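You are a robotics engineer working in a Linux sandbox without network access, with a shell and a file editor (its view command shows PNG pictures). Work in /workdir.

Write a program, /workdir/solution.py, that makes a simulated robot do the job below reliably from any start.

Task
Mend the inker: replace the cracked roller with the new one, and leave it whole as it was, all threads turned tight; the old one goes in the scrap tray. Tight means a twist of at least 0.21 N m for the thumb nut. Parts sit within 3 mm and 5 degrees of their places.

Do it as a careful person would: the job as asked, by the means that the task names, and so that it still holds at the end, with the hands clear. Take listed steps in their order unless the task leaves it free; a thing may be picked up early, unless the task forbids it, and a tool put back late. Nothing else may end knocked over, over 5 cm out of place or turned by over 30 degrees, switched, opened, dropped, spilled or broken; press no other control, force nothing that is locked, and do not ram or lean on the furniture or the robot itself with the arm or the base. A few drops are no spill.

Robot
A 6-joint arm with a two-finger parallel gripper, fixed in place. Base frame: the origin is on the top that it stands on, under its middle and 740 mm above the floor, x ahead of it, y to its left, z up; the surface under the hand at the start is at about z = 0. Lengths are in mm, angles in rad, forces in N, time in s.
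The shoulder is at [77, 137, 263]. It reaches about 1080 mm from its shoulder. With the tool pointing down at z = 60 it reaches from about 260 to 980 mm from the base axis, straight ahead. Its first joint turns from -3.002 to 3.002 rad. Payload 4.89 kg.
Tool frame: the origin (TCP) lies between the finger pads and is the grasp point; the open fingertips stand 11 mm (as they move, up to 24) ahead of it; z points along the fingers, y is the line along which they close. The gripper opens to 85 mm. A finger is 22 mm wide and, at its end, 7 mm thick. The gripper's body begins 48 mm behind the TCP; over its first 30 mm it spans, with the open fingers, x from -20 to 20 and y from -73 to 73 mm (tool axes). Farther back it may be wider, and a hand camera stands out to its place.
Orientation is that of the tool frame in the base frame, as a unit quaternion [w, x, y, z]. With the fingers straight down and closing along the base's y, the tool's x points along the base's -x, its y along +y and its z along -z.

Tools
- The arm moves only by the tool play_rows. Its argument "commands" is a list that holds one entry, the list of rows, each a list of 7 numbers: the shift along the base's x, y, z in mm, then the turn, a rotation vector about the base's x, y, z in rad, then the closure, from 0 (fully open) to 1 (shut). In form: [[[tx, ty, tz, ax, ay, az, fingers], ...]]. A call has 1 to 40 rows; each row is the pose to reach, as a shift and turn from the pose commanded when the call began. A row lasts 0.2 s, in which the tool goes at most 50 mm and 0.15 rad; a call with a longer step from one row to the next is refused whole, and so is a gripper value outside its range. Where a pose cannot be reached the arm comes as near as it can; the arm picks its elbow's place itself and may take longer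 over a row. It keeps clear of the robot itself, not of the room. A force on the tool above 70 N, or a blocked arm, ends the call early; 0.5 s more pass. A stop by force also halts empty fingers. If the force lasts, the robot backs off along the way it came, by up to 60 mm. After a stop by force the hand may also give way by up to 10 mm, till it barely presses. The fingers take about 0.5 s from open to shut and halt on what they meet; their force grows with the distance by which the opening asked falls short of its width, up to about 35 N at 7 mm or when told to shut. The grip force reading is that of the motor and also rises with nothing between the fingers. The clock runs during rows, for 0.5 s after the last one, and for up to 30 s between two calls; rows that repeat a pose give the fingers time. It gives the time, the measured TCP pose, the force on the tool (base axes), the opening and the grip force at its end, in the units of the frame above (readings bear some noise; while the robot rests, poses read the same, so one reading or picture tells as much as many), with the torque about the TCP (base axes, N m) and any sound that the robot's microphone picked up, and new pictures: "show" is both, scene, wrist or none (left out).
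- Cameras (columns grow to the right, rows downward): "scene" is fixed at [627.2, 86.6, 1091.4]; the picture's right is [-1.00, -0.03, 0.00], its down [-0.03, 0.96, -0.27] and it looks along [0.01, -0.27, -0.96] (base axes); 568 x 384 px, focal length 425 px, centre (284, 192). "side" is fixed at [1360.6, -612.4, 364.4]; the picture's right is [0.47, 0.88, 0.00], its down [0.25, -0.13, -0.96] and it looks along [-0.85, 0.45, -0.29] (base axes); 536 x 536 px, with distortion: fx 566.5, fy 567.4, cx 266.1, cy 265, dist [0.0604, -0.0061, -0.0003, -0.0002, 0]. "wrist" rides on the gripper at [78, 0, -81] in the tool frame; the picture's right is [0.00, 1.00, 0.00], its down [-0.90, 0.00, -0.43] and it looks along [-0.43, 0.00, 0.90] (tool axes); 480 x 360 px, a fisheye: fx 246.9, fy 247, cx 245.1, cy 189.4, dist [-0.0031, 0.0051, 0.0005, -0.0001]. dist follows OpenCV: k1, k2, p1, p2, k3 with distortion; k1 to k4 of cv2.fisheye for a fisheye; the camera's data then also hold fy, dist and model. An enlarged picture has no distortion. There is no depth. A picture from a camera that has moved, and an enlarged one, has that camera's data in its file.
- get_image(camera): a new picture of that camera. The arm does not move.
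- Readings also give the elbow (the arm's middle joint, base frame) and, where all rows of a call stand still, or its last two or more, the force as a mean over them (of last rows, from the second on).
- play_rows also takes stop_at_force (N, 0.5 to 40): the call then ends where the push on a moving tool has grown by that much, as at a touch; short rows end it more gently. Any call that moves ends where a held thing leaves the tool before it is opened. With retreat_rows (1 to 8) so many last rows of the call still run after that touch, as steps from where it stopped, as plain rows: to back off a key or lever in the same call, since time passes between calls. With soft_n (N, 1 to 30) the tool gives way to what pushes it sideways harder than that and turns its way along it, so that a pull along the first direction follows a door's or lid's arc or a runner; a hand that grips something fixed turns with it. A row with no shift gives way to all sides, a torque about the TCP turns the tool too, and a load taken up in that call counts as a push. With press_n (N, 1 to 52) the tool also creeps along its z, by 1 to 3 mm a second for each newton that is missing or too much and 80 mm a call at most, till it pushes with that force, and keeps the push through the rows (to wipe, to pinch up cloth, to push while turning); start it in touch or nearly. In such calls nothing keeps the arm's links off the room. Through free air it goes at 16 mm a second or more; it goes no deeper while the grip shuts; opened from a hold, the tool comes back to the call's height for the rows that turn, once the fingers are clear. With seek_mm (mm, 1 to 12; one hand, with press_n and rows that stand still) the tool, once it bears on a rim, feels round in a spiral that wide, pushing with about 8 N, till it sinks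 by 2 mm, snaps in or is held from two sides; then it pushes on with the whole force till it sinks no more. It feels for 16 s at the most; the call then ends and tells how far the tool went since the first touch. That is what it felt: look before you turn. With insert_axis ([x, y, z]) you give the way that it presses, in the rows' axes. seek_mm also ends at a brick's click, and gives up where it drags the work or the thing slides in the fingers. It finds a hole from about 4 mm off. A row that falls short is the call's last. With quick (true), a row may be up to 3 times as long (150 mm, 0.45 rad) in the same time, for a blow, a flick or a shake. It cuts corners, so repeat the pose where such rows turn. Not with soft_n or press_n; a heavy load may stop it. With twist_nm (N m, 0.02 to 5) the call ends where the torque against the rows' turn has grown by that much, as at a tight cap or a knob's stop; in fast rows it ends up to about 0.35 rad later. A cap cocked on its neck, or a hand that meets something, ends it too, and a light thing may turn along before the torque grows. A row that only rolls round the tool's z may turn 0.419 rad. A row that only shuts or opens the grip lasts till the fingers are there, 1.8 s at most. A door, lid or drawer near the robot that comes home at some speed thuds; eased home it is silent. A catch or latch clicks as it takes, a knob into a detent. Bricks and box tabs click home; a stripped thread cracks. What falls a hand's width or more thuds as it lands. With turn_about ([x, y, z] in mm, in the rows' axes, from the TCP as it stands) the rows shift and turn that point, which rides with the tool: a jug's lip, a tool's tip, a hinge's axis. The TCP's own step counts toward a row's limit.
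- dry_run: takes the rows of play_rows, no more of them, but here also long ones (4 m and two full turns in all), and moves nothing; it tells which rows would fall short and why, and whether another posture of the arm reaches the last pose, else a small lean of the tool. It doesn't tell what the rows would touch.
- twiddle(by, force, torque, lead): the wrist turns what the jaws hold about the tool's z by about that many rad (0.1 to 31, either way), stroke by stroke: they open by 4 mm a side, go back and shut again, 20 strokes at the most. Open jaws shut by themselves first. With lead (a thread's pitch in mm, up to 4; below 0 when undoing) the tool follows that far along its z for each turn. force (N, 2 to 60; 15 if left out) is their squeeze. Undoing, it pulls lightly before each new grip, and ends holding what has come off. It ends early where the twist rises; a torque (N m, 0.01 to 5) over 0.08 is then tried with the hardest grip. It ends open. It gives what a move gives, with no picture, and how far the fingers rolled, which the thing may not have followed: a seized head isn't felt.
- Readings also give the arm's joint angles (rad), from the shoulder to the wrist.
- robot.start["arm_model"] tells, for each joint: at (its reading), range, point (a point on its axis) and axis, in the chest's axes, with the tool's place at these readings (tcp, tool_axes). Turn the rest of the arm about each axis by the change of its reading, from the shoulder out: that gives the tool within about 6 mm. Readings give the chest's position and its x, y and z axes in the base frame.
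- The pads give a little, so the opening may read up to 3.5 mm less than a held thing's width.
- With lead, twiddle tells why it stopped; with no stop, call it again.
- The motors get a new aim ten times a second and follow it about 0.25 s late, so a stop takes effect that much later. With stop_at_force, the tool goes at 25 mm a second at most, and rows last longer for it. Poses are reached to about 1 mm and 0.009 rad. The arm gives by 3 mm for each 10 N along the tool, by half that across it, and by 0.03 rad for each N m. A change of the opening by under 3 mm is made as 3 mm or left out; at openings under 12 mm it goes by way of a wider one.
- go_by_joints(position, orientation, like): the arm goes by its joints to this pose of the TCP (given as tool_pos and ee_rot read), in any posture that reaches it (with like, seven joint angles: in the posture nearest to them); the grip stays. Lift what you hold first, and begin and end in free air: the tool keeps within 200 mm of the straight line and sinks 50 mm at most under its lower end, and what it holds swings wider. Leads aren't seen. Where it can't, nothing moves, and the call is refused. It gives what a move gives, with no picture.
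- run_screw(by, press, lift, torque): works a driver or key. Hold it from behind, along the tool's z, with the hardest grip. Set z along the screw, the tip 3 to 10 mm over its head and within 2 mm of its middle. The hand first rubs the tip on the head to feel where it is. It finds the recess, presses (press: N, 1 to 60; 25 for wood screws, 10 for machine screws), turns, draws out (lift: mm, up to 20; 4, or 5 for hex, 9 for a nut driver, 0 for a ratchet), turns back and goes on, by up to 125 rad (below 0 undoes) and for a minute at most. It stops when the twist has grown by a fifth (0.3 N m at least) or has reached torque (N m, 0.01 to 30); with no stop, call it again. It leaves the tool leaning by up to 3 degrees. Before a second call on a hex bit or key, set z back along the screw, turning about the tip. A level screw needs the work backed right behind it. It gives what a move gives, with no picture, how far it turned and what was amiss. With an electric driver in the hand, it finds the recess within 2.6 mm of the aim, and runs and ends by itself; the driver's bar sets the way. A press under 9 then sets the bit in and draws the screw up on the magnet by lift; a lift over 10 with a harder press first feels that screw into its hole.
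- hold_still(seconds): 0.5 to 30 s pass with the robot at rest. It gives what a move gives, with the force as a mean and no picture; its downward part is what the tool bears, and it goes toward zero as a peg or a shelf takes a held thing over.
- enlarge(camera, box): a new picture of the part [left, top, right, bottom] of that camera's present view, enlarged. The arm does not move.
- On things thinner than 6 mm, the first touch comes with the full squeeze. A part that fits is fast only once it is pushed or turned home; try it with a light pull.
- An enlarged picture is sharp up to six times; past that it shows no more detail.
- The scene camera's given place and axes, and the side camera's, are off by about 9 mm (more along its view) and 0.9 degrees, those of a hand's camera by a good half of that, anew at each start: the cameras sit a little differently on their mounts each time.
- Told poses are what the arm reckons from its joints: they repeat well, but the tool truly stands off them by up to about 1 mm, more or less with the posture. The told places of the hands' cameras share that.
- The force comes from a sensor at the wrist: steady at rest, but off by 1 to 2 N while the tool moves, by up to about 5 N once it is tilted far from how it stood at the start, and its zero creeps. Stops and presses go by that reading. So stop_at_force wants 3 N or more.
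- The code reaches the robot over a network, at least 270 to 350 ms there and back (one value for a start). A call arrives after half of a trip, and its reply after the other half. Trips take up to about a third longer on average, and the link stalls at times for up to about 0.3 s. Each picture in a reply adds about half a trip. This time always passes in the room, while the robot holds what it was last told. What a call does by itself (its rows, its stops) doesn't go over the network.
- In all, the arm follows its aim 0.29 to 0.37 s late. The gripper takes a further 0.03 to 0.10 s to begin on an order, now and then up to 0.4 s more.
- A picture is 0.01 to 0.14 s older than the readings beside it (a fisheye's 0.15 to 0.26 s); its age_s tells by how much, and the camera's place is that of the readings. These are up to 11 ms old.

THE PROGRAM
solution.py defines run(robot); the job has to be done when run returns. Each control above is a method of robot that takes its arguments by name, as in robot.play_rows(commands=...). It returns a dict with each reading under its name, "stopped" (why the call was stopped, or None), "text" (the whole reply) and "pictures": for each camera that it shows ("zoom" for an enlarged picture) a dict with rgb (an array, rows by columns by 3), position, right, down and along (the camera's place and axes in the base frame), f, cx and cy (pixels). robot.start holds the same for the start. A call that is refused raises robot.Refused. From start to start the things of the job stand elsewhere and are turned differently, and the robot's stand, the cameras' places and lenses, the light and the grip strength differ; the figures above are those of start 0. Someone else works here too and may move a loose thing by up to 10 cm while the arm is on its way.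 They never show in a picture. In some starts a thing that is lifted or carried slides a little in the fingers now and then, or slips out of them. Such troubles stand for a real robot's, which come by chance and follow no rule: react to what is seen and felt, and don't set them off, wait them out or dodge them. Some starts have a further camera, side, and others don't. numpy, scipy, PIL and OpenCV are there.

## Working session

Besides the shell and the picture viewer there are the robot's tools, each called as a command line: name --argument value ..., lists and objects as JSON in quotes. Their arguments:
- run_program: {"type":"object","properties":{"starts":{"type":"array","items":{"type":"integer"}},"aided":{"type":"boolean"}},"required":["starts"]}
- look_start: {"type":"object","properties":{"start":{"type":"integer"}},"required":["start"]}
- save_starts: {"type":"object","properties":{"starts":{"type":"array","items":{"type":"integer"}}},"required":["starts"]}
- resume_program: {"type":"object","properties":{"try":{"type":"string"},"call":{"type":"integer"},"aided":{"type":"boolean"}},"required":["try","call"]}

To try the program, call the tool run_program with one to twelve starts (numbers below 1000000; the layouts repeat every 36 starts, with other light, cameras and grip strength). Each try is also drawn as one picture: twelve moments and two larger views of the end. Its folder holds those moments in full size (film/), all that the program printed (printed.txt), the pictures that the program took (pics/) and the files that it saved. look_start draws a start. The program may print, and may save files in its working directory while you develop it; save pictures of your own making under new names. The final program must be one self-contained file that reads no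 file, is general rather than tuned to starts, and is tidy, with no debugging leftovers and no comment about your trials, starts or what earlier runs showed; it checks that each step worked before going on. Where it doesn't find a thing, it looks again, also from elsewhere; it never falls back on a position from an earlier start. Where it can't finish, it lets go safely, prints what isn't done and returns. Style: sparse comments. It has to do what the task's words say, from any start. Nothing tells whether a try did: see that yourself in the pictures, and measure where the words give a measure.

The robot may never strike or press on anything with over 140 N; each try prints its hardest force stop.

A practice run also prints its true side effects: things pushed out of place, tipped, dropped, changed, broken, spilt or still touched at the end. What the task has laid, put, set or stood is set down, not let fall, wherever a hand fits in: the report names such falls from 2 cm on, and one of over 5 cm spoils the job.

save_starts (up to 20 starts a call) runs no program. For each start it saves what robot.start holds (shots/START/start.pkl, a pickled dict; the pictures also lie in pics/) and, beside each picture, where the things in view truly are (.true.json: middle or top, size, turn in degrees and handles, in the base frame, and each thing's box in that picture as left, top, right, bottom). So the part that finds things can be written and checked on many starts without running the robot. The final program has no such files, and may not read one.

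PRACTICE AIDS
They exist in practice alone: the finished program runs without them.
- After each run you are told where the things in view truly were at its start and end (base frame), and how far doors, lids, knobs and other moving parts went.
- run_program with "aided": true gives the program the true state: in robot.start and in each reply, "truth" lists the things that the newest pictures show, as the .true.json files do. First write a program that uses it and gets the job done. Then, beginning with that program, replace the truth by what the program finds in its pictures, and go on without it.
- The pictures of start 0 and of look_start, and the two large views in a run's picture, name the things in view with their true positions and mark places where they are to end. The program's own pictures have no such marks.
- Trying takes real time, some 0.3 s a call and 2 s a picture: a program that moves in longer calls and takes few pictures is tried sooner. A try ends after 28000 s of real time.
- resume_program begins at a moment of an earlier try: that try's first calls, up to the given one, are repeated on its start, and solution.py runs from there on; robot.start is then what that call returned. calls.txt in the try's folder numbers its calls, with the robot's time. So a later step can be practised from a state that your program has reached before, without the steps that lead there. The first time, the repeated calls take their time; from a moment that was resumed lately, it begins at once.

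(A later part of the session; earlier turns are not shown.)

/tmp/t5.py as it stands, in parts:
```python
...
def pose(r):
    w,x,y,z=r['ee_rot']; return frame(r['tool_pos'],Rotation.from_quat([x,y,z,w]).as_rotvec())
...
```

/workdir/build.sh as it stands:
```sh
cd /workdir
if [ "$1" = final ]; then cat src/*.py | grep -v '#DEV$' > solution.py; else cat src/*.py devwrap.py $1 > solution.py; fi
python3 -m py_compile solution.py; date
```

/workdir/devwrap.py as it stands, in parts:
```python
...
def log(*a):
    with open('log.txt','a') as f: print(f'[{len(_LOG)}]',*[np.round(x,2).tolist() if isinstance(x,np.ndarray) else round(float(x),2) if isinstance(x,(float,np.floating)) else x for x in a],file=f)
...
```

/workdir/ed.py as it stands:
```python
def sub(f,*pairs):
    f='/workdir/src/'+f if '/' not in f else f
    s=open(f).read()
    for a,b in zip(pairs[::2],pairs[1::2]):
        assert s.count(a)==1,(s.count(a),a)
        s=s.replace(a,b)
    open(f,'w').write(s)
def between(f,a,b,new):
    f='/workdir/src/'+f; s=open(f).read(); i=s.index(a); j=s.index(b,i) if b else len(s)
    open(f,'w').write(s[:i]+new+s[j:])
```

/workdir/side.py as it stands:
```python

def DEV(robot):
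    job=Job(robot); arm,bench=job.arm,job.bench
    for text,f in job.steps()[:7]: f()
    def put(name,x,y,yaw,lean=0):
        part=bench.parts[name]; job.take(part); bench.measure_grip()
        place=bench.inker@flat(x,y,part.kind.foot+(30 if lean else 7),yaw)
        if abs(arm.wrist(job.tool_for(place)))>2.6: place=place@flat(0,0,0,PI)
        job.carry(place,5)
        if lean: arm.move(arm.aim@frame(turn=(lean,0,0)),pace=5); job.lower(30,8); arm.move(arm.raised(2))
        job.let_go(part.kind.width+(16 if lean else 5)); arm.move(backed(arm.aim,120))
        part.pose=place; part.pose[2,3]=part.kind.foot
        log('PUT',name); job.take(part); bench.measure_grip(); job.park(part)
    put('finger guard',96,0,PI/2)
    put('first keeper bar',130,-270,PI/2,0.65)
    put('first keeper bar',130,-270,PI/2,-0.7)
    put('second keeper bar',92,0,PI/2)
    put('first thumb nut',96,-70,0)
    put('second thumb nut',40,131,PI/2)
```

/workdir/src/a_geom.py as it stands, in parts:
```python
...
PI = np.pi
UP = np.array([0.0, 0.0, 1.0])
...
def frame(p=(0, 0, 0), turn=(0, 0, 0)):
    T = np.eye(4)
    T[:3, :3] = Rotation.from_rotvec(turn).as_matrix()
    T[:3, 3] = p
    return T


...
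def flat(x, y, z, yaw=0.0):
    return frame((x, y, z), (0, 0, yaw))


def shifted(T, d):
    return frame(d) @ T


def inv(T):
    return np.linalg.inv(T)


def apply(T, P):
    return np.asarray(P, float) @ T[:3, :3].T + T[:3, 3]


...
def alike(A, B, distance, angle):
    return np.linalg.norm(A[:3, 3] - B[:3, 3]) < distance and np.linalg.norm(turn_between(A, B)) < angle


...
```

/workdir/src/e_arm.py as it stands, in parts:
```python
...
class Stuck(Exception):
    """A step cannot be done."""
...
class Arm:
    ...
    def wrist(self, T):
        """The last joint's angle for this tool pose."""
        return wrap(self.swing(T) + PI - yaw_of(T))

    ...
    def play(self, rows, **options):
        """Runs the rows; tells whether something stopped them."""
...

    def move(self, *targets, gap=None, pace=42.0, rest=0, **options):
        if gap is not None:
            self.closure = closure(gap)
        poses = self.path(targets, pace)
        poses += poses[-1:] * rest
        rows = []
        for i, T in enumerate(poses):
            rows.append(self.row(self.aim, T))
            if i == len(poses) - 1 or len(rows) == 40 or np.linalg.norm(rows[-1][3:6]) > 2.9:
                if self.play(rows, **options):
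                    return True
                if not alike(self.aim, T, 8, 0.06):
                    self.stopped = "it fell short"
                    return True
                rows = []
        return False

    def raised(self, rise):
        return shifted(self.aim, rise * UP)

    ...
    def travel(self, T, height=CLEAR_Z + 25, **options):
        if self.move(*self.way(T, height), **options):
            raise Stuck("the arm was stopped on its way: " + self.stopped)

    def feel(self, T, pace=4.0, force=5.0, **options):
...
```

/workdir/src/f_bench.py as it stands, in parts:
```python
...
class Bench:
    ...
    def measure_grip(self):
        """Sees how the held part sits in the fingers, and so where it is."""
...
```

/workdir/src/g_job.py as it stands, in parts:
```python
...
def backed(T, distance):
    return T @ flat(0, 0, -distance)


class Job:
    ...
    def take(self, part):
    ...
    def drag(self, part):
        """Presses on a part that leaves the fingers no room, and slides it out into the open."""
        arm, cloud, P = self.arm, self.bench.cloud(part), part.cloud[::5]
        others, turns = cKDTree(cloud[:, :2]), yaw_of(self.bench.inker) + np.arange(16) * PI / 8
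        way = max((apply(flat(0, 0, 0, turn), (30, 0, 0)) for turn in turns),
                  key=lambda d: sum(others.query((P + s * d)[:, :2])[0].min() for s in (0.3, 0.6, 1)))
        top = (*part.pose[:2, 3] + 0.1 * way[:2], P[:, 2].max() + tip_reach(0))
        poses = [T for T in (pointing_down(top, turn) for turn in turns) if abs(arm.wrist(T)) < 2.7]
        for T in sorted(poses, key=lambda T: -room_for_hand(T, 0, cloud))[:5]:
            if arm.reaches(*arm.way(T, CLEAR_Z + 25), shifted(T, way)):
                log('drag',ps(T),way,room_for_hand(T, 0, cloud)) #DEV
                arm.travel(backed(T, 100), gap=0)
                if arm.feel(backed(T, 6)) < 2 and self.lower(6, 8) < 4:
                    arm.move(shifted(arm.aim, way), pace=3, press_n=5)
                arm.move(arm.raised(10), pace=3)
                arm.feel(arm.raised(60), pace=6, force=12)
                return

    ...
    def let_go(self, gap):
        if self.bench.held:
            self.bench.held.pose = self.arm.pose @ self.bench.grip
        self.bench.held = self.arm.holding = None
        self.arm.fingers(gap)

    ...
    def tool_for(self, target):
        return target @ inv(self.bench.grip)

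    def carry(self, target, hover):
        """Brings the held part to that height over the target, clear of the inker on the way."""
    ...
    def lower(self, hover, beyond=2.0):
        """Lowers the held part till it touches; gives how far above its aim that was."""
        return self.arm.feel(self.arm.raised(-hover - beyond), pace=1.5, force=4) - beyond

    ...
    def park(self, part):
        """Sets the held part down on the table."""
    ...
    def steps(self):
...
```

```bash
cd /workdir && cat src/c_view.py src/d_search.py; cat sm.sh inj.sh lg.sh
```

```text
# ---------------------------------------------------------------- pictures

def sample(image, uv):
    """Bilinear values of an image at pixel positions of any shape."""
    n = uv.size // 2
    m = np.zeros((-(-max(n, 1) // 1024) * 1024, 2), np.float32)
    m[:n] = np.clip(uv.reshape(-1, 2), -9, 9999)
    got = cv2.remap(image, m.reshape(-1, 1024, 2), None, cv2.INTER_LINEAR, borderMode=cv2.BORDER_REPLICATE)
    return got.reshape(len(m), -1)[:n].reshape(uv.shape[:-1] + image.shape[2:])


# Hue and its tolerance in degrees, then the saturations between which the colour begins to count.
COLOURS = {"yellow": (49, 9, 0.25, 0.42), "wood": (34, 8, 0.25, 0.4), "copper": (25, 9, 0.25, 0.42),
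           "red": (1, 11, 0.22, 0.38), "blue": (220, 13, 0.42, 0.56), "green": (145, 35, 0.07, 0.16),
           "slate": (218, 35, 0.05, 0.13)}


def ramp(x, low, high):
    return np.clip((x - low) / (high - low), 0, 1)


class View:
    """A picture with its camera. Mount corrects the camera's told pose; hand lists what blocks it."""

    def __init__(self, picture, mount=np.eye(4), hand=()):
        self.rgb = np.ascontiguousarray(picture["rgb"], dtype=np.uint8)
        axes = np.column_stack([picture["right"], picture["down"], picture["along"]])
        self.told = frame(picture["position"], Rotation.from_matrix(axes).as_rotvec())
        self.pose = self.told @ mount
        self.f = np.array([picture["f"], picture.get("fy") or picture["f"]], float)
        self.centre = np.array([picture["cx"], picture["cy"]], float) - 0.5
        self.model, self.dist = picture.get("model"), picture.get("dist")
        self.size = np.array(self.rgb.shape[1::-1])
        self.hand, self.maps = list(hand), {}
        lab = cv2.cvtColor(self.rgb.astype(np.float32) / 255, cv2.COLOR_RGB2Lab)
        self.lab = cv2.GaussianBlur(lab, (0, 0), 0.6)

    @property
    def eye(self):
        return self.pose[:3, 3]

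    @cached_property
    def hsv(self):
        """Hue, saturation and value, white-balanced on the picture's bright greys."""
        rgb = cv2.GaussianBlur(self.rgb.astype(np.float32) / 255, (0, 0), 0.7)
        value = rgb.max(2)
        grey = (rgb.min(2) > 0.78 * value) & (value > 0.6 * np.percentile(value, 95))
        if grey.mean() > 0.04:
            white = np.median(rgb[grey], axis=0)
            rgb *= white.mean() / white
        return cv2.cvtColor(rgb, cv2.COLOR_RGB2HSV)

    @cached_property
    def clear(self):
        """1 where the picture shows the room, 0 where it shows the hand or nothing."""
        uv = grid(np.arange(self.size[1]), np.arange(self.size[0]))[:, ::-1]
        mask = self.inside(uv).reshape(self.rgb.shape[:2]).astype(np.float32)
        for shape, T in self.hand:
            for c, h in shape.boxes:
                corners = self.project(apply(T, c + h * grid(*[(-1, 1)] * 3)))
                cv2.fillConvexPoly(mask, cv2.convexHull(np.clip(corners, -9000, 9000).astype(np.int32)), 0)
        return mask

    def likeness(self, colour):
        if colour not in self.maps:
            h, s, v = cv2.split(self.hsv)
            if colour == "steel":
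                like = ramp(s, 0.24, 0.14) * ramp(v, 0.15, 0.28) * (1 - self.likeness("green"))
            else:
                hue, spread, low, high = COLOURS[colour]
                like = ramp(abs(wrap(h - hue, 360)), 1.6 * spread, 0.8 * spread) * ramp(s, low, high)
                like *= ramp(v, 0.05, 0.12)
            if colour == "slate":
                striped = cv2.medianBlur((like * ramp(s, 0.55, 0.42)).astype(np.float32), 5)
                like = cv2.erode(cv2.dilate(striped, np.ones((23, 23))), np.ones((19, 19)))
            self.maps[colour] = like.astype(np.float32)
        return self.maps[colour]

    def pixels(self, C):
        """Pixel positions of points given in the camera's frame."""
        if self.model == "fisheye":
            r = np.hypot(C[..., 0], C[..., 1]) + 1e-9
            t = np.arctan2(r, C[..., 2])
            k, t2 = self.dist, t * t
            xy = C[..., :2] * (t * (1 + t2 * (k[0] + t2 * (k[1] + t2 * (k[2] + t2 * k[3])))) / r)[..., None]
        else:
            xy = C[..., :2] / np.maximum(C[..., 2:], 1.0)
            if self.dist is not None:
                r2 = np.minimum((xy ** 2).sum(-1, keepdims=True), 1.5)
                xy = xy * (1 + r2 * (self.dist[0] + r2 * self.dist[1]))
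        return xy * self.f + self.centre

    def project(self, P):
        return self.pixels(apply(inv(self.pose), P))

    def inside(self, uv, margin=2):
        ok = ((uv >= margin) & (uv <= self.size - 1 - margin)).all(-1)
        if self.model == "fisheye":
            ok &= np.linalg.norm((uv - self.centre) / self.f, axis=-1) < 1.04
        return ok


def in_sight(P, eye, blockers):
    shown = np.ones(len(P), bool)
    for shape, T in blockers:
        back = inv(T)
        shown &= ~shape.hides(apply(back, P), apply(back, eye))
    return shown


def visible_outline(shape, T, view, blockers=(), step=3.0):
    P, D = shape.outline(apply(inv(T), view.eye), step)
    world = apply(T, P)
    ok = view.inside(view.project(world)) & in_sight(world, view.eye, view.hand + list(blockers))
    return P[ok], D[ok]


def edges_near(view, uv, normal, reach):
    """Offsets along the normals, in pixels, of the four strongest edges in reach, and their strengths."""
    s = np.arange(-np.ceil(reach) - 2, np.ceil(reach) + 2.1, 0.5)
    along = normal[:, ::-1] * [1, -1]
    line = uv[:, None] + normal[:, None] * s[:, None]
    profile = sum(sample(view.lab, line + t * along[:, None]) for t in (-1.5, 0, 1.5)) / 3
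    g = np.linalg.norm(profile[:, 2:] - profile[:, :-2], axis=-1)
    g = ndimage.gaussian_filter1d(g, 0.8, axis=1)
    a, b, c = g[:, :-2], g[:, 1:-1], g[:, 2:]
    peaks = np.where((b > a) & (b >= c) & (b > 1.0) & (b > 0.2 * b.max(1, keepdims=True)), b, 0)
    offset = s[2:-2] + 0.25 * (a - c) / np.minimum(a - 2 * b + c, -1e-6)
    best = np.argsort(-peaks, axis=1)[:, :4]
    strength = np.take_along_axis(peaks, best, 1)
    return np.where(strength > 0, np.take_along_axis(offset, best, 1), 1e3), strength


def fit_edges(views, layout, sigma, reaches, blockers=()):
    """Fits the numbers x, with prior spread sigma, of layout(x) -> (shapes with poses, camera poses).

    Gives x and, for each point of the outline, whether it lies on an edge of its picture.
    """
    sigma = np.asarray(sigma, float)
    x, on_edge = np.zeros(len(sigma)), np.zeros(1)
    for reach in reaches:
        items, cameras = layout(x)
        sets = []
        for v, view in enumerate(views):
            view.pose = cameras[v]
            for i, (shape, T) in enumerate(items):
                P, D = visible_outline(shape, T, view, items[:i] + items[i + 1:] + list(blockers))
                if len(P) < 4:
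                    continue
                uv = view.project(apply(T, P))
                normal = unit(view.project(apply(T, P + 0.2 * D)) - uv)[:, ::-1] * [1, -1]
                scale = view.f[0] / np.median(np.linalg.norm(apply(T, P) - view.eye, axis=1))
                span = max(2.0, reach * scale)
                sets.append((v, i, P, uv, normal, np.full(len(P), span), *edges_near(view, uv, normal, span)))
        if not sets:
            return x, np.zeros(1)
        span, found, strength = (np.concatenate([s[k] for s in sets]) for k in (5, 6, 7))
        merit = np.sqrt(strength / (strength.max(1, keepdims=True) + 2))

        def moved(x):
            items, cameras = layout(x)
            backs = [inv(c) for c in cameras]
            return np.concatenate([((views[v].pixels(apply(backs[v] @ items[i][1], P)) - uv) * normal).sum(1)
                                   for v, i, P, uv, normal, *_ in sets])

        J = np.column_stack([moved(x + 0.01 * step) / 0.01 for step in np.diag(sigma)])
        d = np.zeros(len(x))
        for width in (0.7, 0.7, 0.5, 0.5, 0.35, 0.35, 0.3):
            miss = found - (J @ d)[:, None]
            weights = merit * np.exp(-0.5 * (miss / (width * span[:, None])) ** 2)
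            pick = weights.argmax(1)[:, None]
            miss, w = np.take_along_axis(miss, pick, 1)[:, 0], np.take_along_axis(weights, pick, 1)[:, 0]
            w = w / (0.5 * span) ** 2
            d += np.linalg.solve(J.T @ (J * w[:, None]) + np.eye(len(x)), J.T @ (w * miss) - x / sigma - d)
        x = x + d * sigma
        on_edge = abs(miss) < 0.5 * span
    for view, camera in zip(views, layout(x)[1]):
        view.pose = camera
    return x, on_edge


def anneal(score, poses, spread, rounds=6, keep=12):
    """Improves the best distinct poses by ever smaller random steps; gives (score, pose), best first.

    score(poses, coarseness) rates poses; spread holds the first steps along and about a pose's own axes.
    """
    random = np.random.default_rng(0)
    rated = np.concatenate([score(poses[i:i + 8000], 1.0) for i in range(0, len(poses), 8000)])
    order, best = np.argsort(-rated)[:4000], []
    while len(order) and len(best) < keep:
        T = poses[order[0]]
        best.append(T)
        apart = np.linalg.norm(poses[order, :3, 3] - T[:3, 3], axis=1) > 2 * max(spread[:3])
        turned = abs(poses[order, :3, 0] @ T[:3, 0]) < np.cos(3 * max(spread[3:]) + 0.01)
        order = order[apart | turned]
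    best = np.array(best)
    for size in np.geomspace(1, 0.15, rounds):
        steps = random.normal(size=(120, 6)) * spread * size
        steps[0] = 0
        tried = best[:, None] @ frames(steps[:, :3], steps[:, 3:])
        rated = score(tried.reshape(-1, 4, 4), size).reshape(len(best), -1)
        best = tried[np.arange(len(best)), rated.argmax(1)]
    return sorted(zip(rated.max(1), best), key=lambda pair: -pair[0])


def spot_inker(view):
    """The inker's rough pose from the colours of its parts, and how well they match."""
    def score(poses, _):
        total = 0
        for colour, P in INKER_PAINT.items():
            uv = view.project(P @ poses[:, :3, :3].transpose(0, 2, 1) + poses[:, None, :3, 3])
            like = (sample(view.likeness(colour), uv) * view.inside(uv)).mean(1)
            total = total + like * (0.1 if colour == "green" else 0.3)
        return total

    P = grid(np.arange(-1000, 1000, 7), np.arange(-1000, 1000, 7), (72,))
    uv = view.project(P)
    copper = cv2.dilate(view.likeness("copper"), np.ones((3, 3)))
    P = P[view.inside(uv) & (sample(copper, uv) > 0.5) & (np.hypot(P[:, 0], P[:, 1]) < 1000)]
    if not len(P):
        return 0.0, None
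    i, yaw = grid(np.arange(0, len(P), 1 + len(P) // 4000), np.arange(0, 2 * PI, 0.12)).T
    poses = frames(P[i.astype(int)] * [1, 1, 0], np.outer(yaw, UP))
    return anneal(score, poses, np.array([5, 5, 0, 0, 0, 0.05]))[0]


def dot(a, b):
    return (a * b).sum(-1, keepdims=True)


def silhouette(kind, poses, eye):
    """For each pose: points on the body's silhouette, their outward directions and their weights."""
    c, x, y, z = (poses[:, None, :3, k] for k in (3, 0, 1, 2))
    hx, hy, hz = kind.half
    ray = unit(eye - c)
    if kind.form == "disc":
        a = np.linspace(0, 2 * PI, 16, endpoint=False)[:, None]
        side = unit(np.cross(ray, (1, 0, 0)))
        out = np.cos(a) * side + np.sin(a) * np.cross(ray, side)
        return c + hx * unit(out - dot(out, z) * z) + hz * np.sign(dot(out, z)) * z, out, np.ones(16)

    def support(d):
        return hy * d if kind.form == "rod" else hy * np.sign(dot(d, y)) * y + hz * np.sign(dot(d, z)) * z

    side = unit(np.cross(x, ray))
    toward = np.cross(side, x)
    along, left = grid(np.linspace(5 - hx, hx - 5, 9), (1, -1)).T[:, :, None]
    flanks = c + along * x + left * support(side)
    end, off = grid((1, -1), (1, -1)).T[:, :, None]
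    ends = c + end * hx * x
    ray = unit(eye - ends)
    out = unit(end * (x - dot(x, ray) * ray))
    ends = ends + 0.7 * (off * dot(support(side), side) * side
                         + np.sign(dot(out, toward)) * dot(support(toward), toward) * toward)
    return np.hstack([flanks, ends]), np.hstack([left * side, out]), np.array([1.0] * 18 + [2.0] * 4)


def match(kind, views, poses, coarseness=0.15):
    """How well each pose fits the pictures, 0 to 1: the kind's colour inside, something else outside."""
    total, seen = 0.0, 0.0
    for view in views:
        P, out, weight = silhouette(kind, poses, view.eye)
        pixel = np.linalg.norm(P - view.eye, axis=-1, keepdims=True) / view.f[0]
        off = np.maximum(max(1 + 4 * coarseness, 0.08 * kind.half[1]), 1.4 * pixel)
        depth = np.clip(off, 0.22 * kind.half[1] * (kind.form == "rod"), 0.8 * kind.half[1])
        inner, outer = P - depth * out, P + off * out
        for c, h, r in kind.shape.bores:
            middle, x, z = (poses[:, None, :3, k] for k in (3, 0, 2))
            mouth = middle + c[0] * x + (c[2] + h * np.sign(dot(view.eye - middle, z))) * z
            inner = np.hstack([inner, mouth + (r + 4) * x, mouth - (r + 4) * x])
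            outer, weight = np.hstack([outer, mouth, mouth]), np.append(weight, (2, 2))
        inner, outer = view.project(inner), view.project(outer)
        step = np.linalg.norm(sample(view.lab, inner) - sample(view.lab, outer), axis=-1)
        edge, like = step / (step + 5), view.likeness(kind.colour)
        if kind.colour not in ("steel", "slate"):
            edge = 0.4 * edge + 0.6 * (1 - sample(like, outer))
        weight = weight / weight.sum() * sample(view.clear, inner) * sample(view.clear, outer)
        total, seen = total + (weight * edge * sample(like, inner)).sum(1), seen + weight.sum(1)
    return total / np.maximum(seen, 0.35 + 0.35 * len(views))


class Ground:
    """The height of known things over the table, for working out how a loose part would lie."""
    CELL, SPAN = 4.0, 1300.0

    def __init__(self, cloud):
        self.height = np.zeros((int(2 * self.SPAN / self.CELL) + 1,) * 2)
        np.maximum.at(self.height, self.cells(cloud), cloud[:, 2])

    def cells(self, P):
        ij = np.rint((np.clip(P[..., :2], -self.SPAN, self.SPAN) + self.SPAN) / self.CELL).astype(int)
        return ij[..., 0], ij[..., 1]

    def resting(self, kind, xy, yaw):
        s = np.linspace(-1, 1, 21) * (kind.reach - 2)
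        thick = np.where(abs(s) <= kind.half[0], kind.foot, 6.0)
        axis = np.column_stack([np.cos(yaw), np.sin(yaw)])
        floor = self.height[self.cells(xy[:, None] + s[:, None] * axis[:, None])] + thick
        z, slope = floor.max(1), np.zeros(len(xy))
        for m in np.outer(np.geomspace(0.04, 0.8, 14), (1, -1)).ravel():
            lower = (floor - m * s).max(1)
            slope = np.where(lower < z - 0.2, m, slope)
            z = np.minimum(z, lower)
        tilt = frames(np.zeros((len(z), 3)), np.outer(-np.arctan(slope), EYE3[1]))
        return frames(np.column_stack([xy, z]), np.outer(yaw, UP)) @ tilt


def upright(kind, T, like):
    """The pose that looks the same as T, with its axes nearest to those of like."""
    x, z = T[:3, 0], T[:3, 2]
    if kind.form == "disc":
        x = np.cross(like[:3, 2], z)
        x = unit(x if np.linalg.norm(x) > 0.25 else like[:3, 0] - (like[:3, 0] @ z) * z)
    elif kind.form == "rod":
        z = unit(like[:3, 2] - (like[:3, 2] @ x) * x)
    else:
        z = z * np.copysign(1, z @ like[:3, 2])
    x, T = x * np.copysign(1, x @ like[:3, 0]), T.copy()
    T[:3, :3] = np.column_stack([x, np.cross(z, x), z])
    return T


def refine(kind, views, T, sigma, blockers=(), lie=np.eye(4)):
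    """Moves T so that the edges of the part, lying that way in it, fall on those of the pictures."""
    cameras = [view.pose for view in views]
    x, on_edge = fit_edges(views, lambda x: ([(kind.shape, T @ frame(x[:3], x[3:]) @ lie)], cameras),
                           sigma, (3.5, 2, 1.2, 0.8), blockers)
    return T @ frame(x[:3], x[3:]) @ lie, on_edge


def merit_of(kind, views, T, on_edge, others=(), enough=1.0):
    """Up to 2: how well a pose's colours and edges agree with the pictures, less for lying inside other things."""
    score, sunk = match(kind, views[-1:], T[None], 0.05)[0], 0.0
    for shape, pose in others:
        core = apply(inv(pose) @ T, 0.4 * kind.shape.cloud[::5])
        sunk += shape.hides(core, core + 0.01).mean()
    return min(score, enough) + min(on_edge.mean(), 3 * score) - sunk


def best_fits(kind, views, starts, sigma, blockers=(), enough=1.0):
    """Refines the poses, a nut's either way up; gives (merit, pose), best first."""
    fits = []
    for start in starts:
        T, on_edge = refine(kind, views, start, sigma, blockers)
        if kind.form == "disc":
            T, on_edge = max((refine(kind, views, T, sigma, blockers, frame(turn=(a, 0, 0))) for a in (0, PI)),
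                             key=lambda fit: (fit[1] - 0.35).sum())
        fits.append((merit_of(kind, views, T, on_edge, blockers, enough), T))
    return sorted(fits, key=lambda fit: -fit[0])


def search(kind, views, ground, middle, radius):
    """The best matches, as (score, pose), for a part that lies within radius of middle."""
    ticks = np.arange(-radius, radius + 1, 4.0 if kind.half[1] < 15 else 0.4 * kind.half[1])
    xy = grid(ticks, ticks)
    xy = xy[np.hypot(*xy.T) <= radius] + middle[:2]
    likely = np.zeros(len(xy), bool)
    for view in views:
        like = view.likeness(kind.colour) * view.clear
        window = np.ones((int(1.25 * kind.width * view.f[0] / view.eye[2]) | 1,) * 2)
        if kind.colour == "steel":
            relief = cv2.morphologyEx(cv2.GaussianBlur(view.lab[..., 0], (0, 0), 1), cv2.MORPH_GRADIENT, window)
            like = like * (relief > 6)
        elif kind in (TRAY, CRADLE):
            like = cv2.morphologyEx(like, cv2.MORPH_CLOSE, window)
        for z in (0, 30, 60, 90):
            near = ndimage.maximum_filter(ground.height, int(kind.reach / 2))[ground.cells(xy)] >= z - 25
            uv = view.project(np.column_stack([xy, np.full(len(xy), z + kind.foot)]))
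            likely |= near & (sample(like, uv) > 0.5)
    if not likely.any():
        return []
    turn, free = 4 / kind.half[0], float(len(views) > 1)
    i, yaw = grid(np.flatnonzero(likely), np.arange(0, PI, max(0.085, 1.5 * turn))).T
    poses = ground.resting(kind, xy[i.astype(int)], yaw)
    spread = np.array([5, 3, 4 * free, (0.15 if kind.shape.bores else 0) * free, turn * free, turn])
    found = [(score, T @ lie) for lie in kind.lies[:2]
             for score, T in anneal(lambda P, size: match(kind, views, P @ lie, size), poses, spread, rounds=9)]
    return sorted(found, key=lambda pair: -pair[0])


def bare_table(view):
    """Mask of the picture's largest smooth, pale region: the table top where nothing lies."""
    soft = cv2.GaussianBlur(view.lab, (0, 0), 1.2)
    slope = np.linalg.norm(np.hypot(*np.gradient(soft, axis=(0, 1))), axis=2)
    plain = (slope < 1.3) & (view.hsv[..., 1] < 0.16) & (view.clear > 0.5)
    plain &= soft[..., 0] > 0.6 * np.percentile(soft[..., 0], 85)
    labels, _ = ndimage.label(ndimage.binary_opening(plain, iterations=2))
    table = labels == 1 + np.bincount(labels.ravel(), minlength=2)[1:].argmax()
    holes, _ = ndimage.label(~table)
    stain = np.bincount(holes.ravel())[holes] < 90
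    return (table | stain).astype(np.float32)
for d in "$@"; do echo "## $d"; sh lg.sh $d 120 | grep -E 'LOST|INJECT|drag|topple|insert [a-z ]+ [2-9] |missed|tighten not|start .* True|Trace|Error|crack[s ].*heard|thud' | cut -c1-110; sh lg.sh $d 120 | grep hunt | awk '!s[$1]++' | head -4; done
for d in "$@"; do echo "## $d"; sh lg.sh $d 120 | awk '/==/{s=$3" "$4" "$5} /INJECT/{printf "%s %s %s; ",$1,s,$3}' | sed 's/\.[0-9]//g;s/first //g;s/second //g'; echo; sh sm.sh $d | grep -E 'drag|topple|missed|insert|tighten|start '; sh lg.sh $d 140 | grep -E 'its limit|out of reach' | grep -v dry_run; done
d=${1:-$(ls -d runs/*|tail -1)}
sed 's/-0\.0\b/0/g;s/\b0\.0\b/0/g;s/, /,/g;s/thumb //;s/ bar//;s/; the commanded pose.*//;s/play_rows //' $d/log.txt | grep -v -E 'every row is in reach|hardest at [0-9]+ N$' | cut -c1-${2:-150}
```

```bash
cd /workdir && sh lg.sh runs/018_start0 330 | tail -40
```

```text
[200] plan finger guard (12.0,0,21.9 y0.0 p0.0 r0.0 FLIP) 36.0
[203] sight finger guard 1.82 (602.0,-95.3,2.3 y134.3 p-0.3 r0.7) ERR [0,-0.3,-0.7] t0
[203]   level 1.83 (602.1,-95.3,3.0 y134.3 p0.0 r0.0) ERR [0.1,-0.3,0] t0
[207] closed 1.95 21.8 [-0.91,-0.93,2.59] (593.8,-86.3,27.4 y134.5 p0.0 r-0.5 FLIP)
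[209] grip finger guard 1.34 (-12.0,0,-25.0 y-0.1 p-0.2 r-0.5) ERR [0.1,-0.2,-0.7] t0
[210] park finger guard (192.0,0,3.0 y90.0 p0.0 r0.0)
[212] grip finger guard 1.32 (-12.0,-0.1,-25.1 y-0.1 p-0.2 r-0.5) ERR [0.1,0.3,-0.7] t0
[218] sight finger guard 1.81 (680.5,-56.2,2.4 y134.7 p-0.2 r-0.1) ERR [0.5,-0.2,-0.6] t0
[218]   level 1.81 (680.5,-56.2,3.0 y134.7 p0.0 r0) ERR [0.5,-0.2,0] t0
[219] plan first keeper (-23.0,0,18.0 y0.0 p0.0 r0.0 FLIP) 29.8
[224] closed 0 15.9 [-1.15,-0.34,2.55] (596.5,-275.5,95.8 y44.9 p0.2 r0.3 FLIP)
[226] grip first keeper 1.33 (22.9,0,-17.6 y0 p0 r0.1) ERR [0.4,-0.1,-0.2] t1
[228] grip first keeper 1.4 (23.2,-0.1,-17.9 y-0.1 p-0.7 r0.5) ERR [0.4,-0.2,0] t1
[235]   ! out of reach,approached as far as the arm can: row 2 (row 2: joint 3 at its end (1 is at the shoulder); short by 39.0 mm and 0 rad)
[235] PUT first keeper
[236]   ! dry_run would fall short: row 3 (row 3: joint 3 at its end (1 is at the shoulder); short by 18.0 mm and 0 rad; another posture of the arm reaches the last pose)
[237]   ! dry_run would fall short: row 3,4 (row 3: joint 3 at its end (1 is at the shoulder); short by 18.0 mm and 0 rad; another posture of the arm reaches the last pose)
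[238]   ! dry_run would fall short: row 3 (row 3: joint 3 at its end (1 is at the shoulder); short by 18.0 mm and 0 rad; another posture of the arm reaches the last pose)
[239]   ! out of reach,approached as far as the arm can: row 2 (row 2: joint 3 at its end (1 is at the shoulder); short by 20.0 mm and 0 rad)
[239] Traceback (most recent call last):
  File "solution.py",line 1595,in run
    try: DEV(REC)
         ~~~^^^^^
  File "solution.py",line 1621,in DEV
    put('first keeper',130,-270,PI/2,0.65)
    ~~~^^^^^^^^^^^^^^^^^^^^^^^^^^^^^^^^^^^^^^^
  File "solution.py",line 1619,in put
    log('PUT',name); job.take(part); bench.measure_grip(); job.park(part)
                     ~~~~~~~~^^^^^^
  File "solution.py",line 1106,in take
    view = None if part.untouched else self.locate(part)
                                       ~~~~~~~~~~~^^^^^^
  File "solution.py",line 1092,in locate
    arm.travel(bench.viewpoint(part),gap=70)
    ~~~~~~~~~~^^^^^^^^^^^^^^^^^^^^^^^^^^^^^^^
  File "solution.py",line 749,in travel
    raise Stuck("the arm was stopped on its way: " + self.stopped)
<run_path>.Stuck: the arm was stopped on its way: it fell short

[239] cpu 11.49
```

```bash
cd /workdir && cat > /tmp/e.py <<'EOF'
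from ed import *
sub('src/e_arm.py','''                if self.play(rows, **options):
                    return True
                if not alike(self.aim, T, 8, 0.06):
                    self.stopped = "it fell short"
                    return True
''','''                if self.play(rows, **options) or not alike(self.aim, T, 8, 0.06):
                    return True
''','''    def move(self, *targets, gap=None, pace=42.0, rest=0, **options):
''','''    def move(self, *targets, gap=None, pace=42.0, rest=0, **options):
        """Goes through the targets; tells whether it was stopped or fell short."""
''','''        if self.move(*self.way(T, height), **options):
            raise Stuck("the arm was stopped on its way: " + self.stopped)
''','''        """Goes over the top of things to T, cutting a corner that is out of reach."""
        way = self.way(T, height)
        while way and self.move(*way, **options):
            if self.stopped:
                raise Stuck("the arm was stopped on its way: " + self.stopped)
            way.pop(0)
''')
sub('src/g_job.py','''                    arm.move(shifted(arm.aim, way), pace=3, press_n=5)
''','''                    arm.move(shifted(arm.aim, way), pace=3, press_n=5)
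                    part.pose = shifted(part.pose, way)
''')
sub('side.py',"130,-270,PI/2,0.65","130,200,PI/2,0.65","130,-270,PI/2,-0.7","130,200,PI/2,-0.7")
EOF
PYTHONPATH=. python3 /tmp/e.py && sh build.sh side.py
```

```text
Traceback (most recent call last):
  File "/tmp/e.py", line 25, in <module>
    sub('side.py',"130,-270,PI/2,0.65","130,200,PI/2,0.65","130,-270,PI/2,-0.7","130,200,PI/2,-0.7")
    ~~~^^^^^^^^^^^^^^^^^^^^^^^^^^^^^^^^^^^^^^^^^^^^^^^^^^^^^^^^^^^^^^^^^^^^^^^^^^^^^^^^^^^^^^^^^^^^^
  File "/workdir/ed.py", line 3, in sub
    s=open(f).read()
      ~~~~^^^
FileNotFoundError: [Errno 2] No such file or directory: '/workdir/src/side.py'
```

View /workdir/start0/pics/000_scene.png

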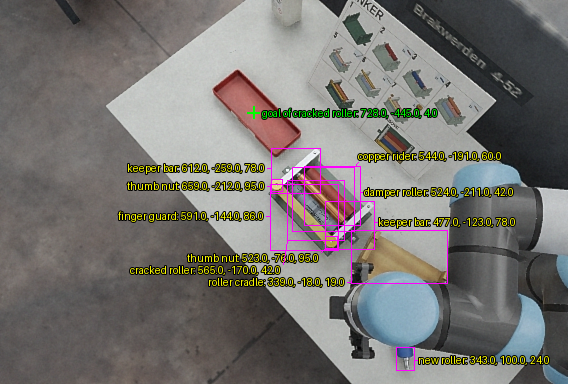

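```bash
cd /workdir && cat ed.py | head -8; sed -i 's/130,-270,PI\/2/130,210,PI\/2/' side.py && grep -n "cutting a corner" src/e_arm.py; grep -n "shifted(part.pose, way)" src/g_job.py; sh build.sh side.py
```

```text
def sub(f,*pairs):
    f='/workdir/src/'+f if '/' not in f else f
    s=open(f).read()
    for a,b in zip(pairs[::2],pairs[1::2]):
        assert s.count(a)==1,(s.count(a),a)
        s=s.replace(a,b)
    open(f,'w').write(s)
def between(f,a,b,new):
111:        """Goes over the top of things to T, cutting a corner that is out of reach."""
167:                    part.pose = shifted(part.pose, way)
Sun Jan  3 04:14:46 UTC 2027
```

run_program --starts '[0]' --aided true

```text
start 0: the program ran to its end; ended at 977 s after 462 calls; force stops 0; side effects: none; picture: runs/019_start0/film.png
truly, at the start (base frame, mm): damper roller middle [524.0, -211.0, 42.0], turned 135.0 degrees; new roller middle [343.0, 100.0, 24.0], turned 97.0 degrees; copper rider middle [544.0, -191.0, 60.0], turned 135.0 degrees; keeper bar middle [612.0, -259.0, 78.0], turned 135.0 degrees; keeper bar middle [477.0, -123.0, 78.0], turned 135.0 degrees; finger guard middle [591.0, -144.0, 86.0], turned 135.0 degrees; thumb nut middle [659.0, -212.0, 95.0], turned 135.0 degrees; thumb nut middle [523.0, -76.0, 95.0], turned 135.0 degrees; cracked roller middle [565.0, -170.0, 42.0], turned 135.0 degrees; scrap tray inside top [728.0, -445.0, 4.0], turned 135.0 degrees; roller cradle middle [339.0, -18.0, 19.0], turned 151.0 degrees
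truly, at the end (base frame, mm): damper roller middle [524.0, -211.0, 42.0], turned 135.0 degrees; new roller middle [342.0, 99.0, 24.0], turned 96.0 degrees; copper rider middle [544.0, -191.0, 60.0], turned 135.0 degrees; keeper bar middle [773.0, -284.0, 4.0], turned -138.0 degrees; keeper bar middle [671.0, -77.0, 4.0], turned -134.0 degrees; finger guard middle [693.0, -57.0, 3.0], turned 135.0 degrees; thumb nut middle [780.0, -211.0, 7.0], turned 132.0 degrees; thumb nut middle [492.0, 54.0, 7.0], turned 112.0 degrees; cracked roller middle [565.0, -170.0, 42.0], turned 135.0 degrees; scrap tray inside top [728.0, -445.0, 4.0], turned 135.0 degrees; roller cradle middle [336.0, -19.0, 19.0], turned 150.0 degrees
```

```bash
cd /workdir && sh lg.sh runs/019_start0 150 | sed -n '/PUT/,$p' | grep -v -E '  level|grip ' | head -90
```

```text
[177] PUT finger guard
[180] sight finger guard 1.78 (612.9,-123.3,2.6 y135.0 p-0.2 r0.1) ERR [-0.1,-0.3,-0.4] t0
[181] drag (611.8,-120.6,30.3 y-135.0 p0.0 r0.0 FLIP) [-11.46,27.72,0] 6.36
[191] sight finger guard 1.79 (601.4,-96.1,2.2 y135.0 p-0.4 r-0.1) ERR [0.4,-0.1,-0.8] t0
[192] plan finger guard (0,0,21.9 y180.0 p0.0 r0.0 FLIP) 29.0
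[196] sight finger guard 1.83 (601.2,-96.4,2.4 y134.9 p0 r0.6) ERR [0.2,-0.4,-0.6] t0
[200] closed 2.72 0 [-1.64,-0.05,6.08] (601.4,-96.6,29.7 y-45.2 p0 r0 FLIP)
[201] missed 2.72 28.9
[206] sight finger guard 1.8 (595.6,-101.8,2.2 y133.6 p-0.3 r0.0) ERR [-0.4,0.2,-0.8] t0
[207] drag (594.5,-99.1,30.3 y-67.5 p0.0 r0.0 FLIP) [-11.46,27.72,0] 6.81
[217] sight finger guard 1.77 (584.4,-75.0,2.2 y133.6 p-0.4 r-0.2) ERR [0.4,0,-0.8] t0
[218] plan finger guard (0,0,21.9 y0.0 p0.0 r0.0 FLIP) 36.0
[221] sight finger guard 1.83 (584.3,-75.0,2.4 y133.6 p-0.2 r0) ERR [0.3,0,-0.6] t0
[225] closed 1.83 21.8 [-1.05,-1.09,2.19] (584.6,-75.3,27.1 y133.9 p0 r-0.1 FLIP)
[228] park finger guard (200.0,-10.0,3.0 y90.0 p0.0 r0.0)
[236] sight finger guard 1.8 (693.2,-56.9,2.6 y134.6 p-0.2 r-0.4) ERR [0.2,0.1,-0.4] t0
[237] plan first keeper (-23.0,0,18.0 y0.0 p0.0 r0.0 FLIP) 29.8
[242] closed 0 15.9 [-0.76,-0.1,1.87] (596.2,-275.3,95.7 y44.7 p0.0 r0.3 FLIP)
[253] PUT first keeper
[256] sight first keeper 1.79 (478.0,38.8,2.7 y133.4 p-0.8 r1.0) ERR [0,-0.2,-1.3] t0
[257] plan first keeper (-23.0,0,20.6 y0.0 p0.0 r0.0 FLIP) 29.8
[260] sight first keeper 1.78 (478.0,38.9,3.3 y133.4 p-0.5 r2.1) ERR [0,-0.1,-0.7] t0
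[263] closed 0 15.9 [-0.46,-0.64,1.74] (494.2,22.4,25.3 y133.6 p0 r0.0 FLIP)
[266] park first keeper (96.0,-230.0,4.9 y90.0 p0.0 r0.0)
[274] sight first keeper 1.77 (775.3,-286.0,3.0 y135.4 p-1.2 r-0.1) ERR [0.3,0,-1.0] t0
[277] sight first keeper 1.8 (775.5,-286.2,2.7 y135.4 p-1.0 r0.4) ERR [0.5,-0.2,-1.3] t0
[278] plan first keeper (-23.0,0,20.6 y0.0 p0.0 r0.0 FLIP) 29.8
[281] sight first keeper 1.73 (775.4,-286.1,4.0 y135.4 p0.1 r0.3) ERR [0.4,-0.1,0] t0
[284] closed 0 15.9 [-0.6,-0.16,2.59] (791.9,-302.5,25.5 y135.5 p-0.1 r-0.2 FLIP)
[295] PUT first keeper
[298] sight first keeper 1.46 (505.3,59.6,6.7 y136.4 p-0.9 r-1.6) ERR [5.3,-4.4,-5.3] t5
[299] plan first keeper (-23.0,0,20.6 y0.0 p0.0 r0.0 FLIP) 29.8
[302] sight first keeper 1.37 (505.4,59.6,7.1 y136.2 p-3.0 r-1.0) ERR [5.4,-4.4,-4.9] t5
[305] closed 0 15.5 [-0.01,-0.33,2.83] (522.4,43.5,25.4 y136.5 p0.2 r0.4 FLIP)
[308] park first keeper (96.0,-230.0,11.1 y90.0 p0.0 r0.0)
[316] sight first keeper 1.75 (772.8,-283.6,3.8 y132.0 p-0.5 r0.4) ERR [-0.2,0.4,-0.2] t0
[317] plan second keeper (-23.0,0,18.0 y0.0 p0.0 r0.0 FLIP) 29.8
[322] closed 0 15.9 [-0.72,-0.44,1.84] (460.4,-139.6,95.5 y44.7 p0.0 r-0.1 FLIP)
[329] PUT second keeper
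[332] sight second keeper 1.88 (610.0,-125.8,3.5 y134.7 p-0.3 r0.1) ERR [0,0.2,-0.5] t0
[333] drag (611.1,-123.0,33.3 y-135.0 p0.0 r0.0 FLIP) [11.5,27.71,0] 4.2
[343] sight second keeper 1.82 (620.8,-98.8,2.4 y134.7 p-1.0 r0.6) ERR [-0.2,0.2,-1.6] t0
[344] plan second keeper (-23.0,0,20.6 y0.0 p0.0 r0.0 FLIP) 29.8
[347] sight second keeper 1.79 (620.8,-98.6,3.2 y134.7 p-0.5 r0.5) ERR [-0.2,0.4,-0.8] t0
[350] closed 0 15.9 [-0.62,-0.64,1.37] (636.9,-114.9,25.5 y134.8 p0.0 r0.1 FLIP)
[353] park second keeper (128.0,20.0,4.7 y90.0 p0.0 r0.0)
[361] sight second keeper 1.79 (621.1,-87.0,2.9 y135.1 p-1.2 r0.3) ERR [0.1,0,-1.1] t0
[364] sight first nut 1.79 (720.8,-175.3,4.3 y111.7 p-17.2 r-6.1) ERR [2.1,-2.6,-4.1] t0
[365] plan first nut (0,0,17.3 y30.0 p0.0 r0.0 FLIP) 41.4
[368] sight first nut 1.63 (718.9,-173.3,7.9 y-137.5 p0.1 r0.0) ERR [-0.1,-0.3,-0.6] t0
[371] closed 0 28.1 [0.21,-0.66,1.61] (719.3,-173.5,24.6 y-107.2 p0.2 r0.1 FLIP)
[379] PUT first nut
[382] sight first nut 1.85 (661.4,-170.9,5.0 y45.1 p-17.7 r0.6) ERR [-1.9,-2.2,-3.4] t0
[383] drag (666.0,-170.4,37.3 y67.5 p0.0 r0.0 FLIP) [27.71,-11.5,0] 6.43
[393] sight first nut 1.83 (691.3,-181.5,4.9 y133.0 p-17.9 r0.5) ERR [2.6,-1.9,-3.5] t0
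[394] plan first nut (0,0,17.3 y-150.0 p0.0 r0.0 FLIP) 41.4
[397] sight first nut 1.5 (689.6,-179.6,8.4 y-135.7 p-0.2 r-0.4) ERR [0.6,0.4,-0.1] t0
[400] closed 0 28.1 [-0.64,-0.8,2.11] (689.7,-179.9,24.8 y70.7 p0.1 r-0.1 FLIP)
[403] park first nut (152.0,-180.0,8.9 y-0.2 p0.0 r-0.2)
[411] sight first nut 1.81 (777.8,-212.4,4.3 y44.6 p-18.8 r0.3) ERR [-2.5,-1.8,-4.1] t0
[415] sight second nut 1.61 (553.8,15.3,6.6 y-45.1 p0.4 r0.0) ERR [-0.2,0.3,-1.9] t0
[416] plan second nut (0,0,17.3 y0.0 p0.0 r0.0 FLIP) 41.4
[419] sight second nut 1.67 (553.9,15.1,7.7 y-45.1 p0.5 r0.1) ERR [-0.1,0.1,-0.8] t0
[422] closed 0 27.4 [-0.84,-1.34,2.38] (554.0,14.9,24.8 y-45.4 p-0.3 r0.1 FLIP)
[430] PUT second nut
[433] sight second nut 1.78 (481.5,-72.2,4.1 y135.1 p-18.3 r0.7) ERR [1.8,-2.5,-4.3] t0
[434] drag (479.6,-67.1,37.3 y135.0 p0.0 r0.0 FLIP) [0.02,30.0,0] 5.1
[444] sight second nut 1.61 (479.6,-40.5,7.5 y-137.2 p0.5 r0.0) ERR [-0.4,-0.5,-1.0] t0
[445] plan second nut (0,0,17.3 y-90.0 p0.0 r0.0 FLIP) 41.4
[448] sight second nut 1.74 (479.5,-40.5,7.6 y178.5 p0.2 r0.3) ERR [-0.5,-0.5,-0.9] t0
[451] closed 0 25.9 [-1.26,-1.16,1.94] (479.8,-40.9,24.9 y132.8 p-0.1 r-0.2 FLIP)
[454] park second nut (136.0,210.0,9.3 y90.0 p0 r-0.1)
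[462] sight second nut 1.79 (494.1,52.1,5.3 y135.3 p-18.9 r0.4) ERR [2.5,-2.3,-3.1] t0
[462] cpu 29.42
```

```bash
cd /workdir && cat > side.py <<'EOF'

def DEV(robot):
    job=Job(robot); arm,bench=job.arm,job.bench
    for text,f in job.steps()[:7]: f()
    def put(name,x,y,yaw,lean=0):
        part=bench.parts[name]; job.take(part); bench.measure_grip()
        place=bench.inker@flat(x,y,part.kind.foot+90,yaw)
        if abs(arm.wrist(job.tool_for(place)))>2.6: place=place@flat(0,0,0,PI)
        job.carry(place,5); home=arm.aim
        T=max((arm.aim@frame(turn=(s*lean,0,0)) for s in (1,-1)),key=lambda T:apply(inv(bench.inker)@T,(0,0,-242))[0])
        arm.move(T,pace=5); job.lower(80,8); arm.move(arm.raised(6))
        job.let_go(part.kind.width+6); arm.move(backed(arm.aim,50)); arm.move(arm.raised(100)); arm.move(shifted(home,60*UP))
        part.pose=place; part.pose[2,3]=part.kind.foot
        log('PUT',name); job.take(part); bench.measure_grip(); job.park(part)
    for lean in (1.15,1.25,1.0,1.35):
        put('first keeper bar',120,270,PI/2,lean)
EOF
sh build.sh side.py
```

```text
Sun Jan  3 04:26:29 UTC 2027
```

run_program --starts '[0]' --aided true

```text
start 0: the program crashed; ended at 634 s after 296 calls; force stops 0; side effects: none; picture: runs/020_start0/film.png
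truly, at the start (base frame, mm): damper roller middle [524.0, -211.0, 42.0], turned 135.0 degrees; new roller middle [343.0, 100.0, 24.0], turned 97.0 degrees; copper rider middle [544.0, -191.0, 60.0], turned 135.0 degrees; keeper bar middle [612.0, -259.0, 78.0], turned 135.0 degrees; keeper bar middle [477.0, -123.0, 78.0], turned 135.0 degrees; finger guard middle [591.0, -144.0, 86.0], turned 135.0 degrees; thumb nut middle [659.0, -212.0, 95.0], turned 135.0 degrees; thumb nut middle [523.0, -76.0, 95.0], turned 135.0 degrees; cracked roller middle [565.0, -170.0, 42.0], turned 135.0 degrees; scrap tray inside top [728.0, -445.0, 4.0], turned 135.0 degrees; roller cradle middle [339.0, -18.0, 19.0], turned 151.0 degrees
truly, at the end (base frame, mm): damper roller middle [524.0, -211.0, 42.0], turned 135.0 degrees; new roller middle [343.0, 100.0, 24.0], turned 97.0 degrees; copper rider middle [544.0, -191.0, 60.0], turned 135.0 degrees; keeper bar middle [420.0, 63.0, 8.0], turned 33.0 degrees; keeper bar middle [477.0, -123.0, 78.0], turned 135.0 degrees; finger guard middle [701.0, -63.0, 3.0], turned 135.0 degrees; thumb nut middle [719.0, -173.0, 7.0], turned 23.0 degrees; thumb nut middle [566.0, 13.0, 7.0], turned -78.0 degrees; cracked roller middle [565.0, -170.0, 42.0], turned 135.0 degrees; scrap tray inside top [728.0, -445.0, 4.0], turned 135.0 degrees; roller cradle middle [338.0, -19.0, 19.0], turned 150.0 degrees
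Traceback (most recent call last):
  File "solution.py", line 1598, in run
    try: DEV(REC)
         ~~~^^^^^
  File "solution.py", line 1625, in DEV
    put('first keeper bar',120,270,PI/2,lean)
    ~~~^^^^^^^^^^^^^^^^^^^^^^^^^^^^^^^^^^^^^^
  File "solution.py", line 1623, in put
    log('PUT',name); job.take(part); bench.measure_grip(); job.park(part)
                     ~~~~~~~~^^^^^^
  File "solution.py", line 1125, in take
    raise Stuck(f"the {part.name} could not be picked up")
<run_path>.Stuck: the first keeper bar could not be picked up
```

```bash
cd /workdir && sh lg.sh runs/020_start0 150 | sed -n '/PUT/,$p' | grep -v -E '  level|grip ' | head -70
```

```text
[177] PUT first keeper
[180] sight first keeper 0.69 (426.5,77.2,2.8 y131.6 p1.1 r-0.4) ERR [9.5,13.2,-1.2] t0
[182] survey scrap tray 0.8 (728.7,-444.5,22.0 y134.7 p0.0 r0.0)
[182] survey cradle 0.66 (335.2,-16.5,4.0 y151.7 p0.0 r0.0)
[182] survey new roller 0.65 (342.3,105.8,23.0 y97.5 p-3.6 r0.0)
[186] hunt first keeper 1.78 (416.1,63.2,2.8 y132.3 p-1.9 r17.0) ERR [-0.9,-0.8,-1.2] t0
[186] hunt first keeper 1.78 (416.1,63.1,2.8 y132.2 p-1.5 r16.9) ERR [-0.9,-0.9,-1.2] t0
[186] hunt first keeper 1.43 (417.6,64.9,9.3 y130.4 p3.9 r82.0) ERR [0.6,0.9,5.3] t0
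[189] sight first keeper 1.84 (417.4,63.7,2.7 y131.6 p-1.0 r0) ERR [0.4,-0.3,-1.3] t0
[190] plan first keeper (-23.0,0,20.6 y0.0 p0.0 r0.0 FLIP) 29.8
[193] sight first keeper 1.81 (417.3,63.8,3.6 y131.6 p-0.1 r-0.1) ERR [0.3,-0.2,-0.4] t0
[196] closed 0 15.9 [-0.38,-0.87,2.49] (432.7,46.3,25.5 y131.5 p0.3 r-0.2 FLIP)
[199] park first keeper (64.0,-230.0,4.8 y90.0 p0.0 r0.0)
[207] sight first keeper 1.78 (752.8,-308.3,2.9 y135.3 p-1.2 r0.3) ERR [-0.2,-0.3,-1.1] t0
[210] sight first keeper 1.8 (753.0,-308.8,2.3 y135.3 p-1.1 r0.5) ERR [0,-0.8,-1.7] t0
[211] plan first keeper (-23.0,0,20.6 y0.0 p0.0 r0.0 FLIP) 29.8
[214] sight first keeper 1.76 (752.9,-308.6,3.4 y135.2 p-0.4 r0.5) ERR [-0.1,-0.6,-0.6] t0
[217] closed 0 15.9 [-0.3,-0.34,2.36] (769.5,-325.1,25.1 y135.3 p0.1 r-0.4 FLIP)
[231] PUT first keeper
[234] sight first keeper 1.13 (411.8,72.9,4.7 y128.2 p-1.0 r0.7) ERR [-5.2,11.9,-3.3] t90
[235] plan first keeper (-23.0,0,20.6 y0.0 p0.0 r0.0 FLIP) 29.8
[238] sight first keeper 1.07 (410.1,75.1,3.3 y127.9 p2.0 r0.2) ERR [-6.9,14.1,-4.7] t90
[241] closed 0 8.9 [-0.22,-0.54,1.65] (424.4,57.3,25.2 y127.9 p0.4 r-0.2 FLIP)
[242] missed 0 30.0
[246] sight first keeper 1.01 (412.9,76.4,0.9 y128.7 p-0.1 r0.7) ERR [-7.1,13.4,-7.1] t90
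[247] plan first keeper (-35.0,0,20.6 y0.0 p0.0 r0.0 FLIP) 29.8
[250] sight first keeper 0.99 (412.8,76.6,-1.3 y128.1 p-0.1 r0.3) ERR [-7.2,13.6,-9.3] t90
[254] sight first keeper 1.16 (413.2,76.7,-1.6 y128.1 p-1.8 r0) ERR [-6.8,13.7,-9.6] t90
[255] drag (416.2,76.7,29.5 y-179.9 p0.0 r0.0 FLIP) [30.0,0.03,0] 26.0
[263] sight first keeper 1.19 (412.8,76.6,-4.4 y128.1 p-2.4 r0.6) ERR [-7.2,13.6,-12.4] t90
[266] sight first keeper 1.01 (413.3,75.9,-5.5 y128.0 p-1.1 r0.7) ERR [-6.7,12.9,-13.5] t90
[267] drag (416.3,75.9,24.8 y-179.9 p0.0 r0.0 FLIP) [30.0,0.03,0] 24.46
[275] sight first keeper 1.11 (412.7,76.8,-7.8 y128.1 p-1.5 r0.9) ERR [-7.3,13.8,-15.8] t90
[278] sight first keeper 1.09 (413.2,76.1,-9.5 y128.0 p-1.9 r1.2) ERR [-6.8,13.1,-17.5] t90
[279] drag (416.2,76.1,21.7 y-179.9 p0.0 r0.0 FLIP) [30.0,0.03,0] 21.39
[287] sight first keeper 1.02 (412.4,76.6,-13.9 y127.9 p0.6 r1.3) ERR [-7.6,13.6,-21.9] t90
[290] sight first keeper 1.14 (413.0,76.2,-12.3 y128.0 p0.3 r1.4) ERR [-7.0,13.2,-20.3] t90
[291] drag (416.0,76.2,16.9 y-179.9 p0.0 r0.0 FLIP) [30.0,0.03,0] 21.13
[296] Traceback (most recent call last):
  File "solution.py",line 1598,in run
    try: DEV(REC)
         ~~~^^^^^
  File "solution.py",line 1625,in DEV
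    put('first keeper',120,270,PI/2,lean)
    ~~~^^^^^^^^^^^^^^^^^^^^^^^^^^^^^^^^^^^^^^
  File "solution.py",line 1623,in put
    log('PUT',name); job.take(part); bench.measure_grip(); job.park(part)
                     ~~~~~~~~^^^^^^
  File "solution.py",line 1125,in take
    raise Stuck(f"the {part.name} could not be picked up")
<run_path>.Stuck: the first keeper could not be picked up

[296] cpu 30.72
```

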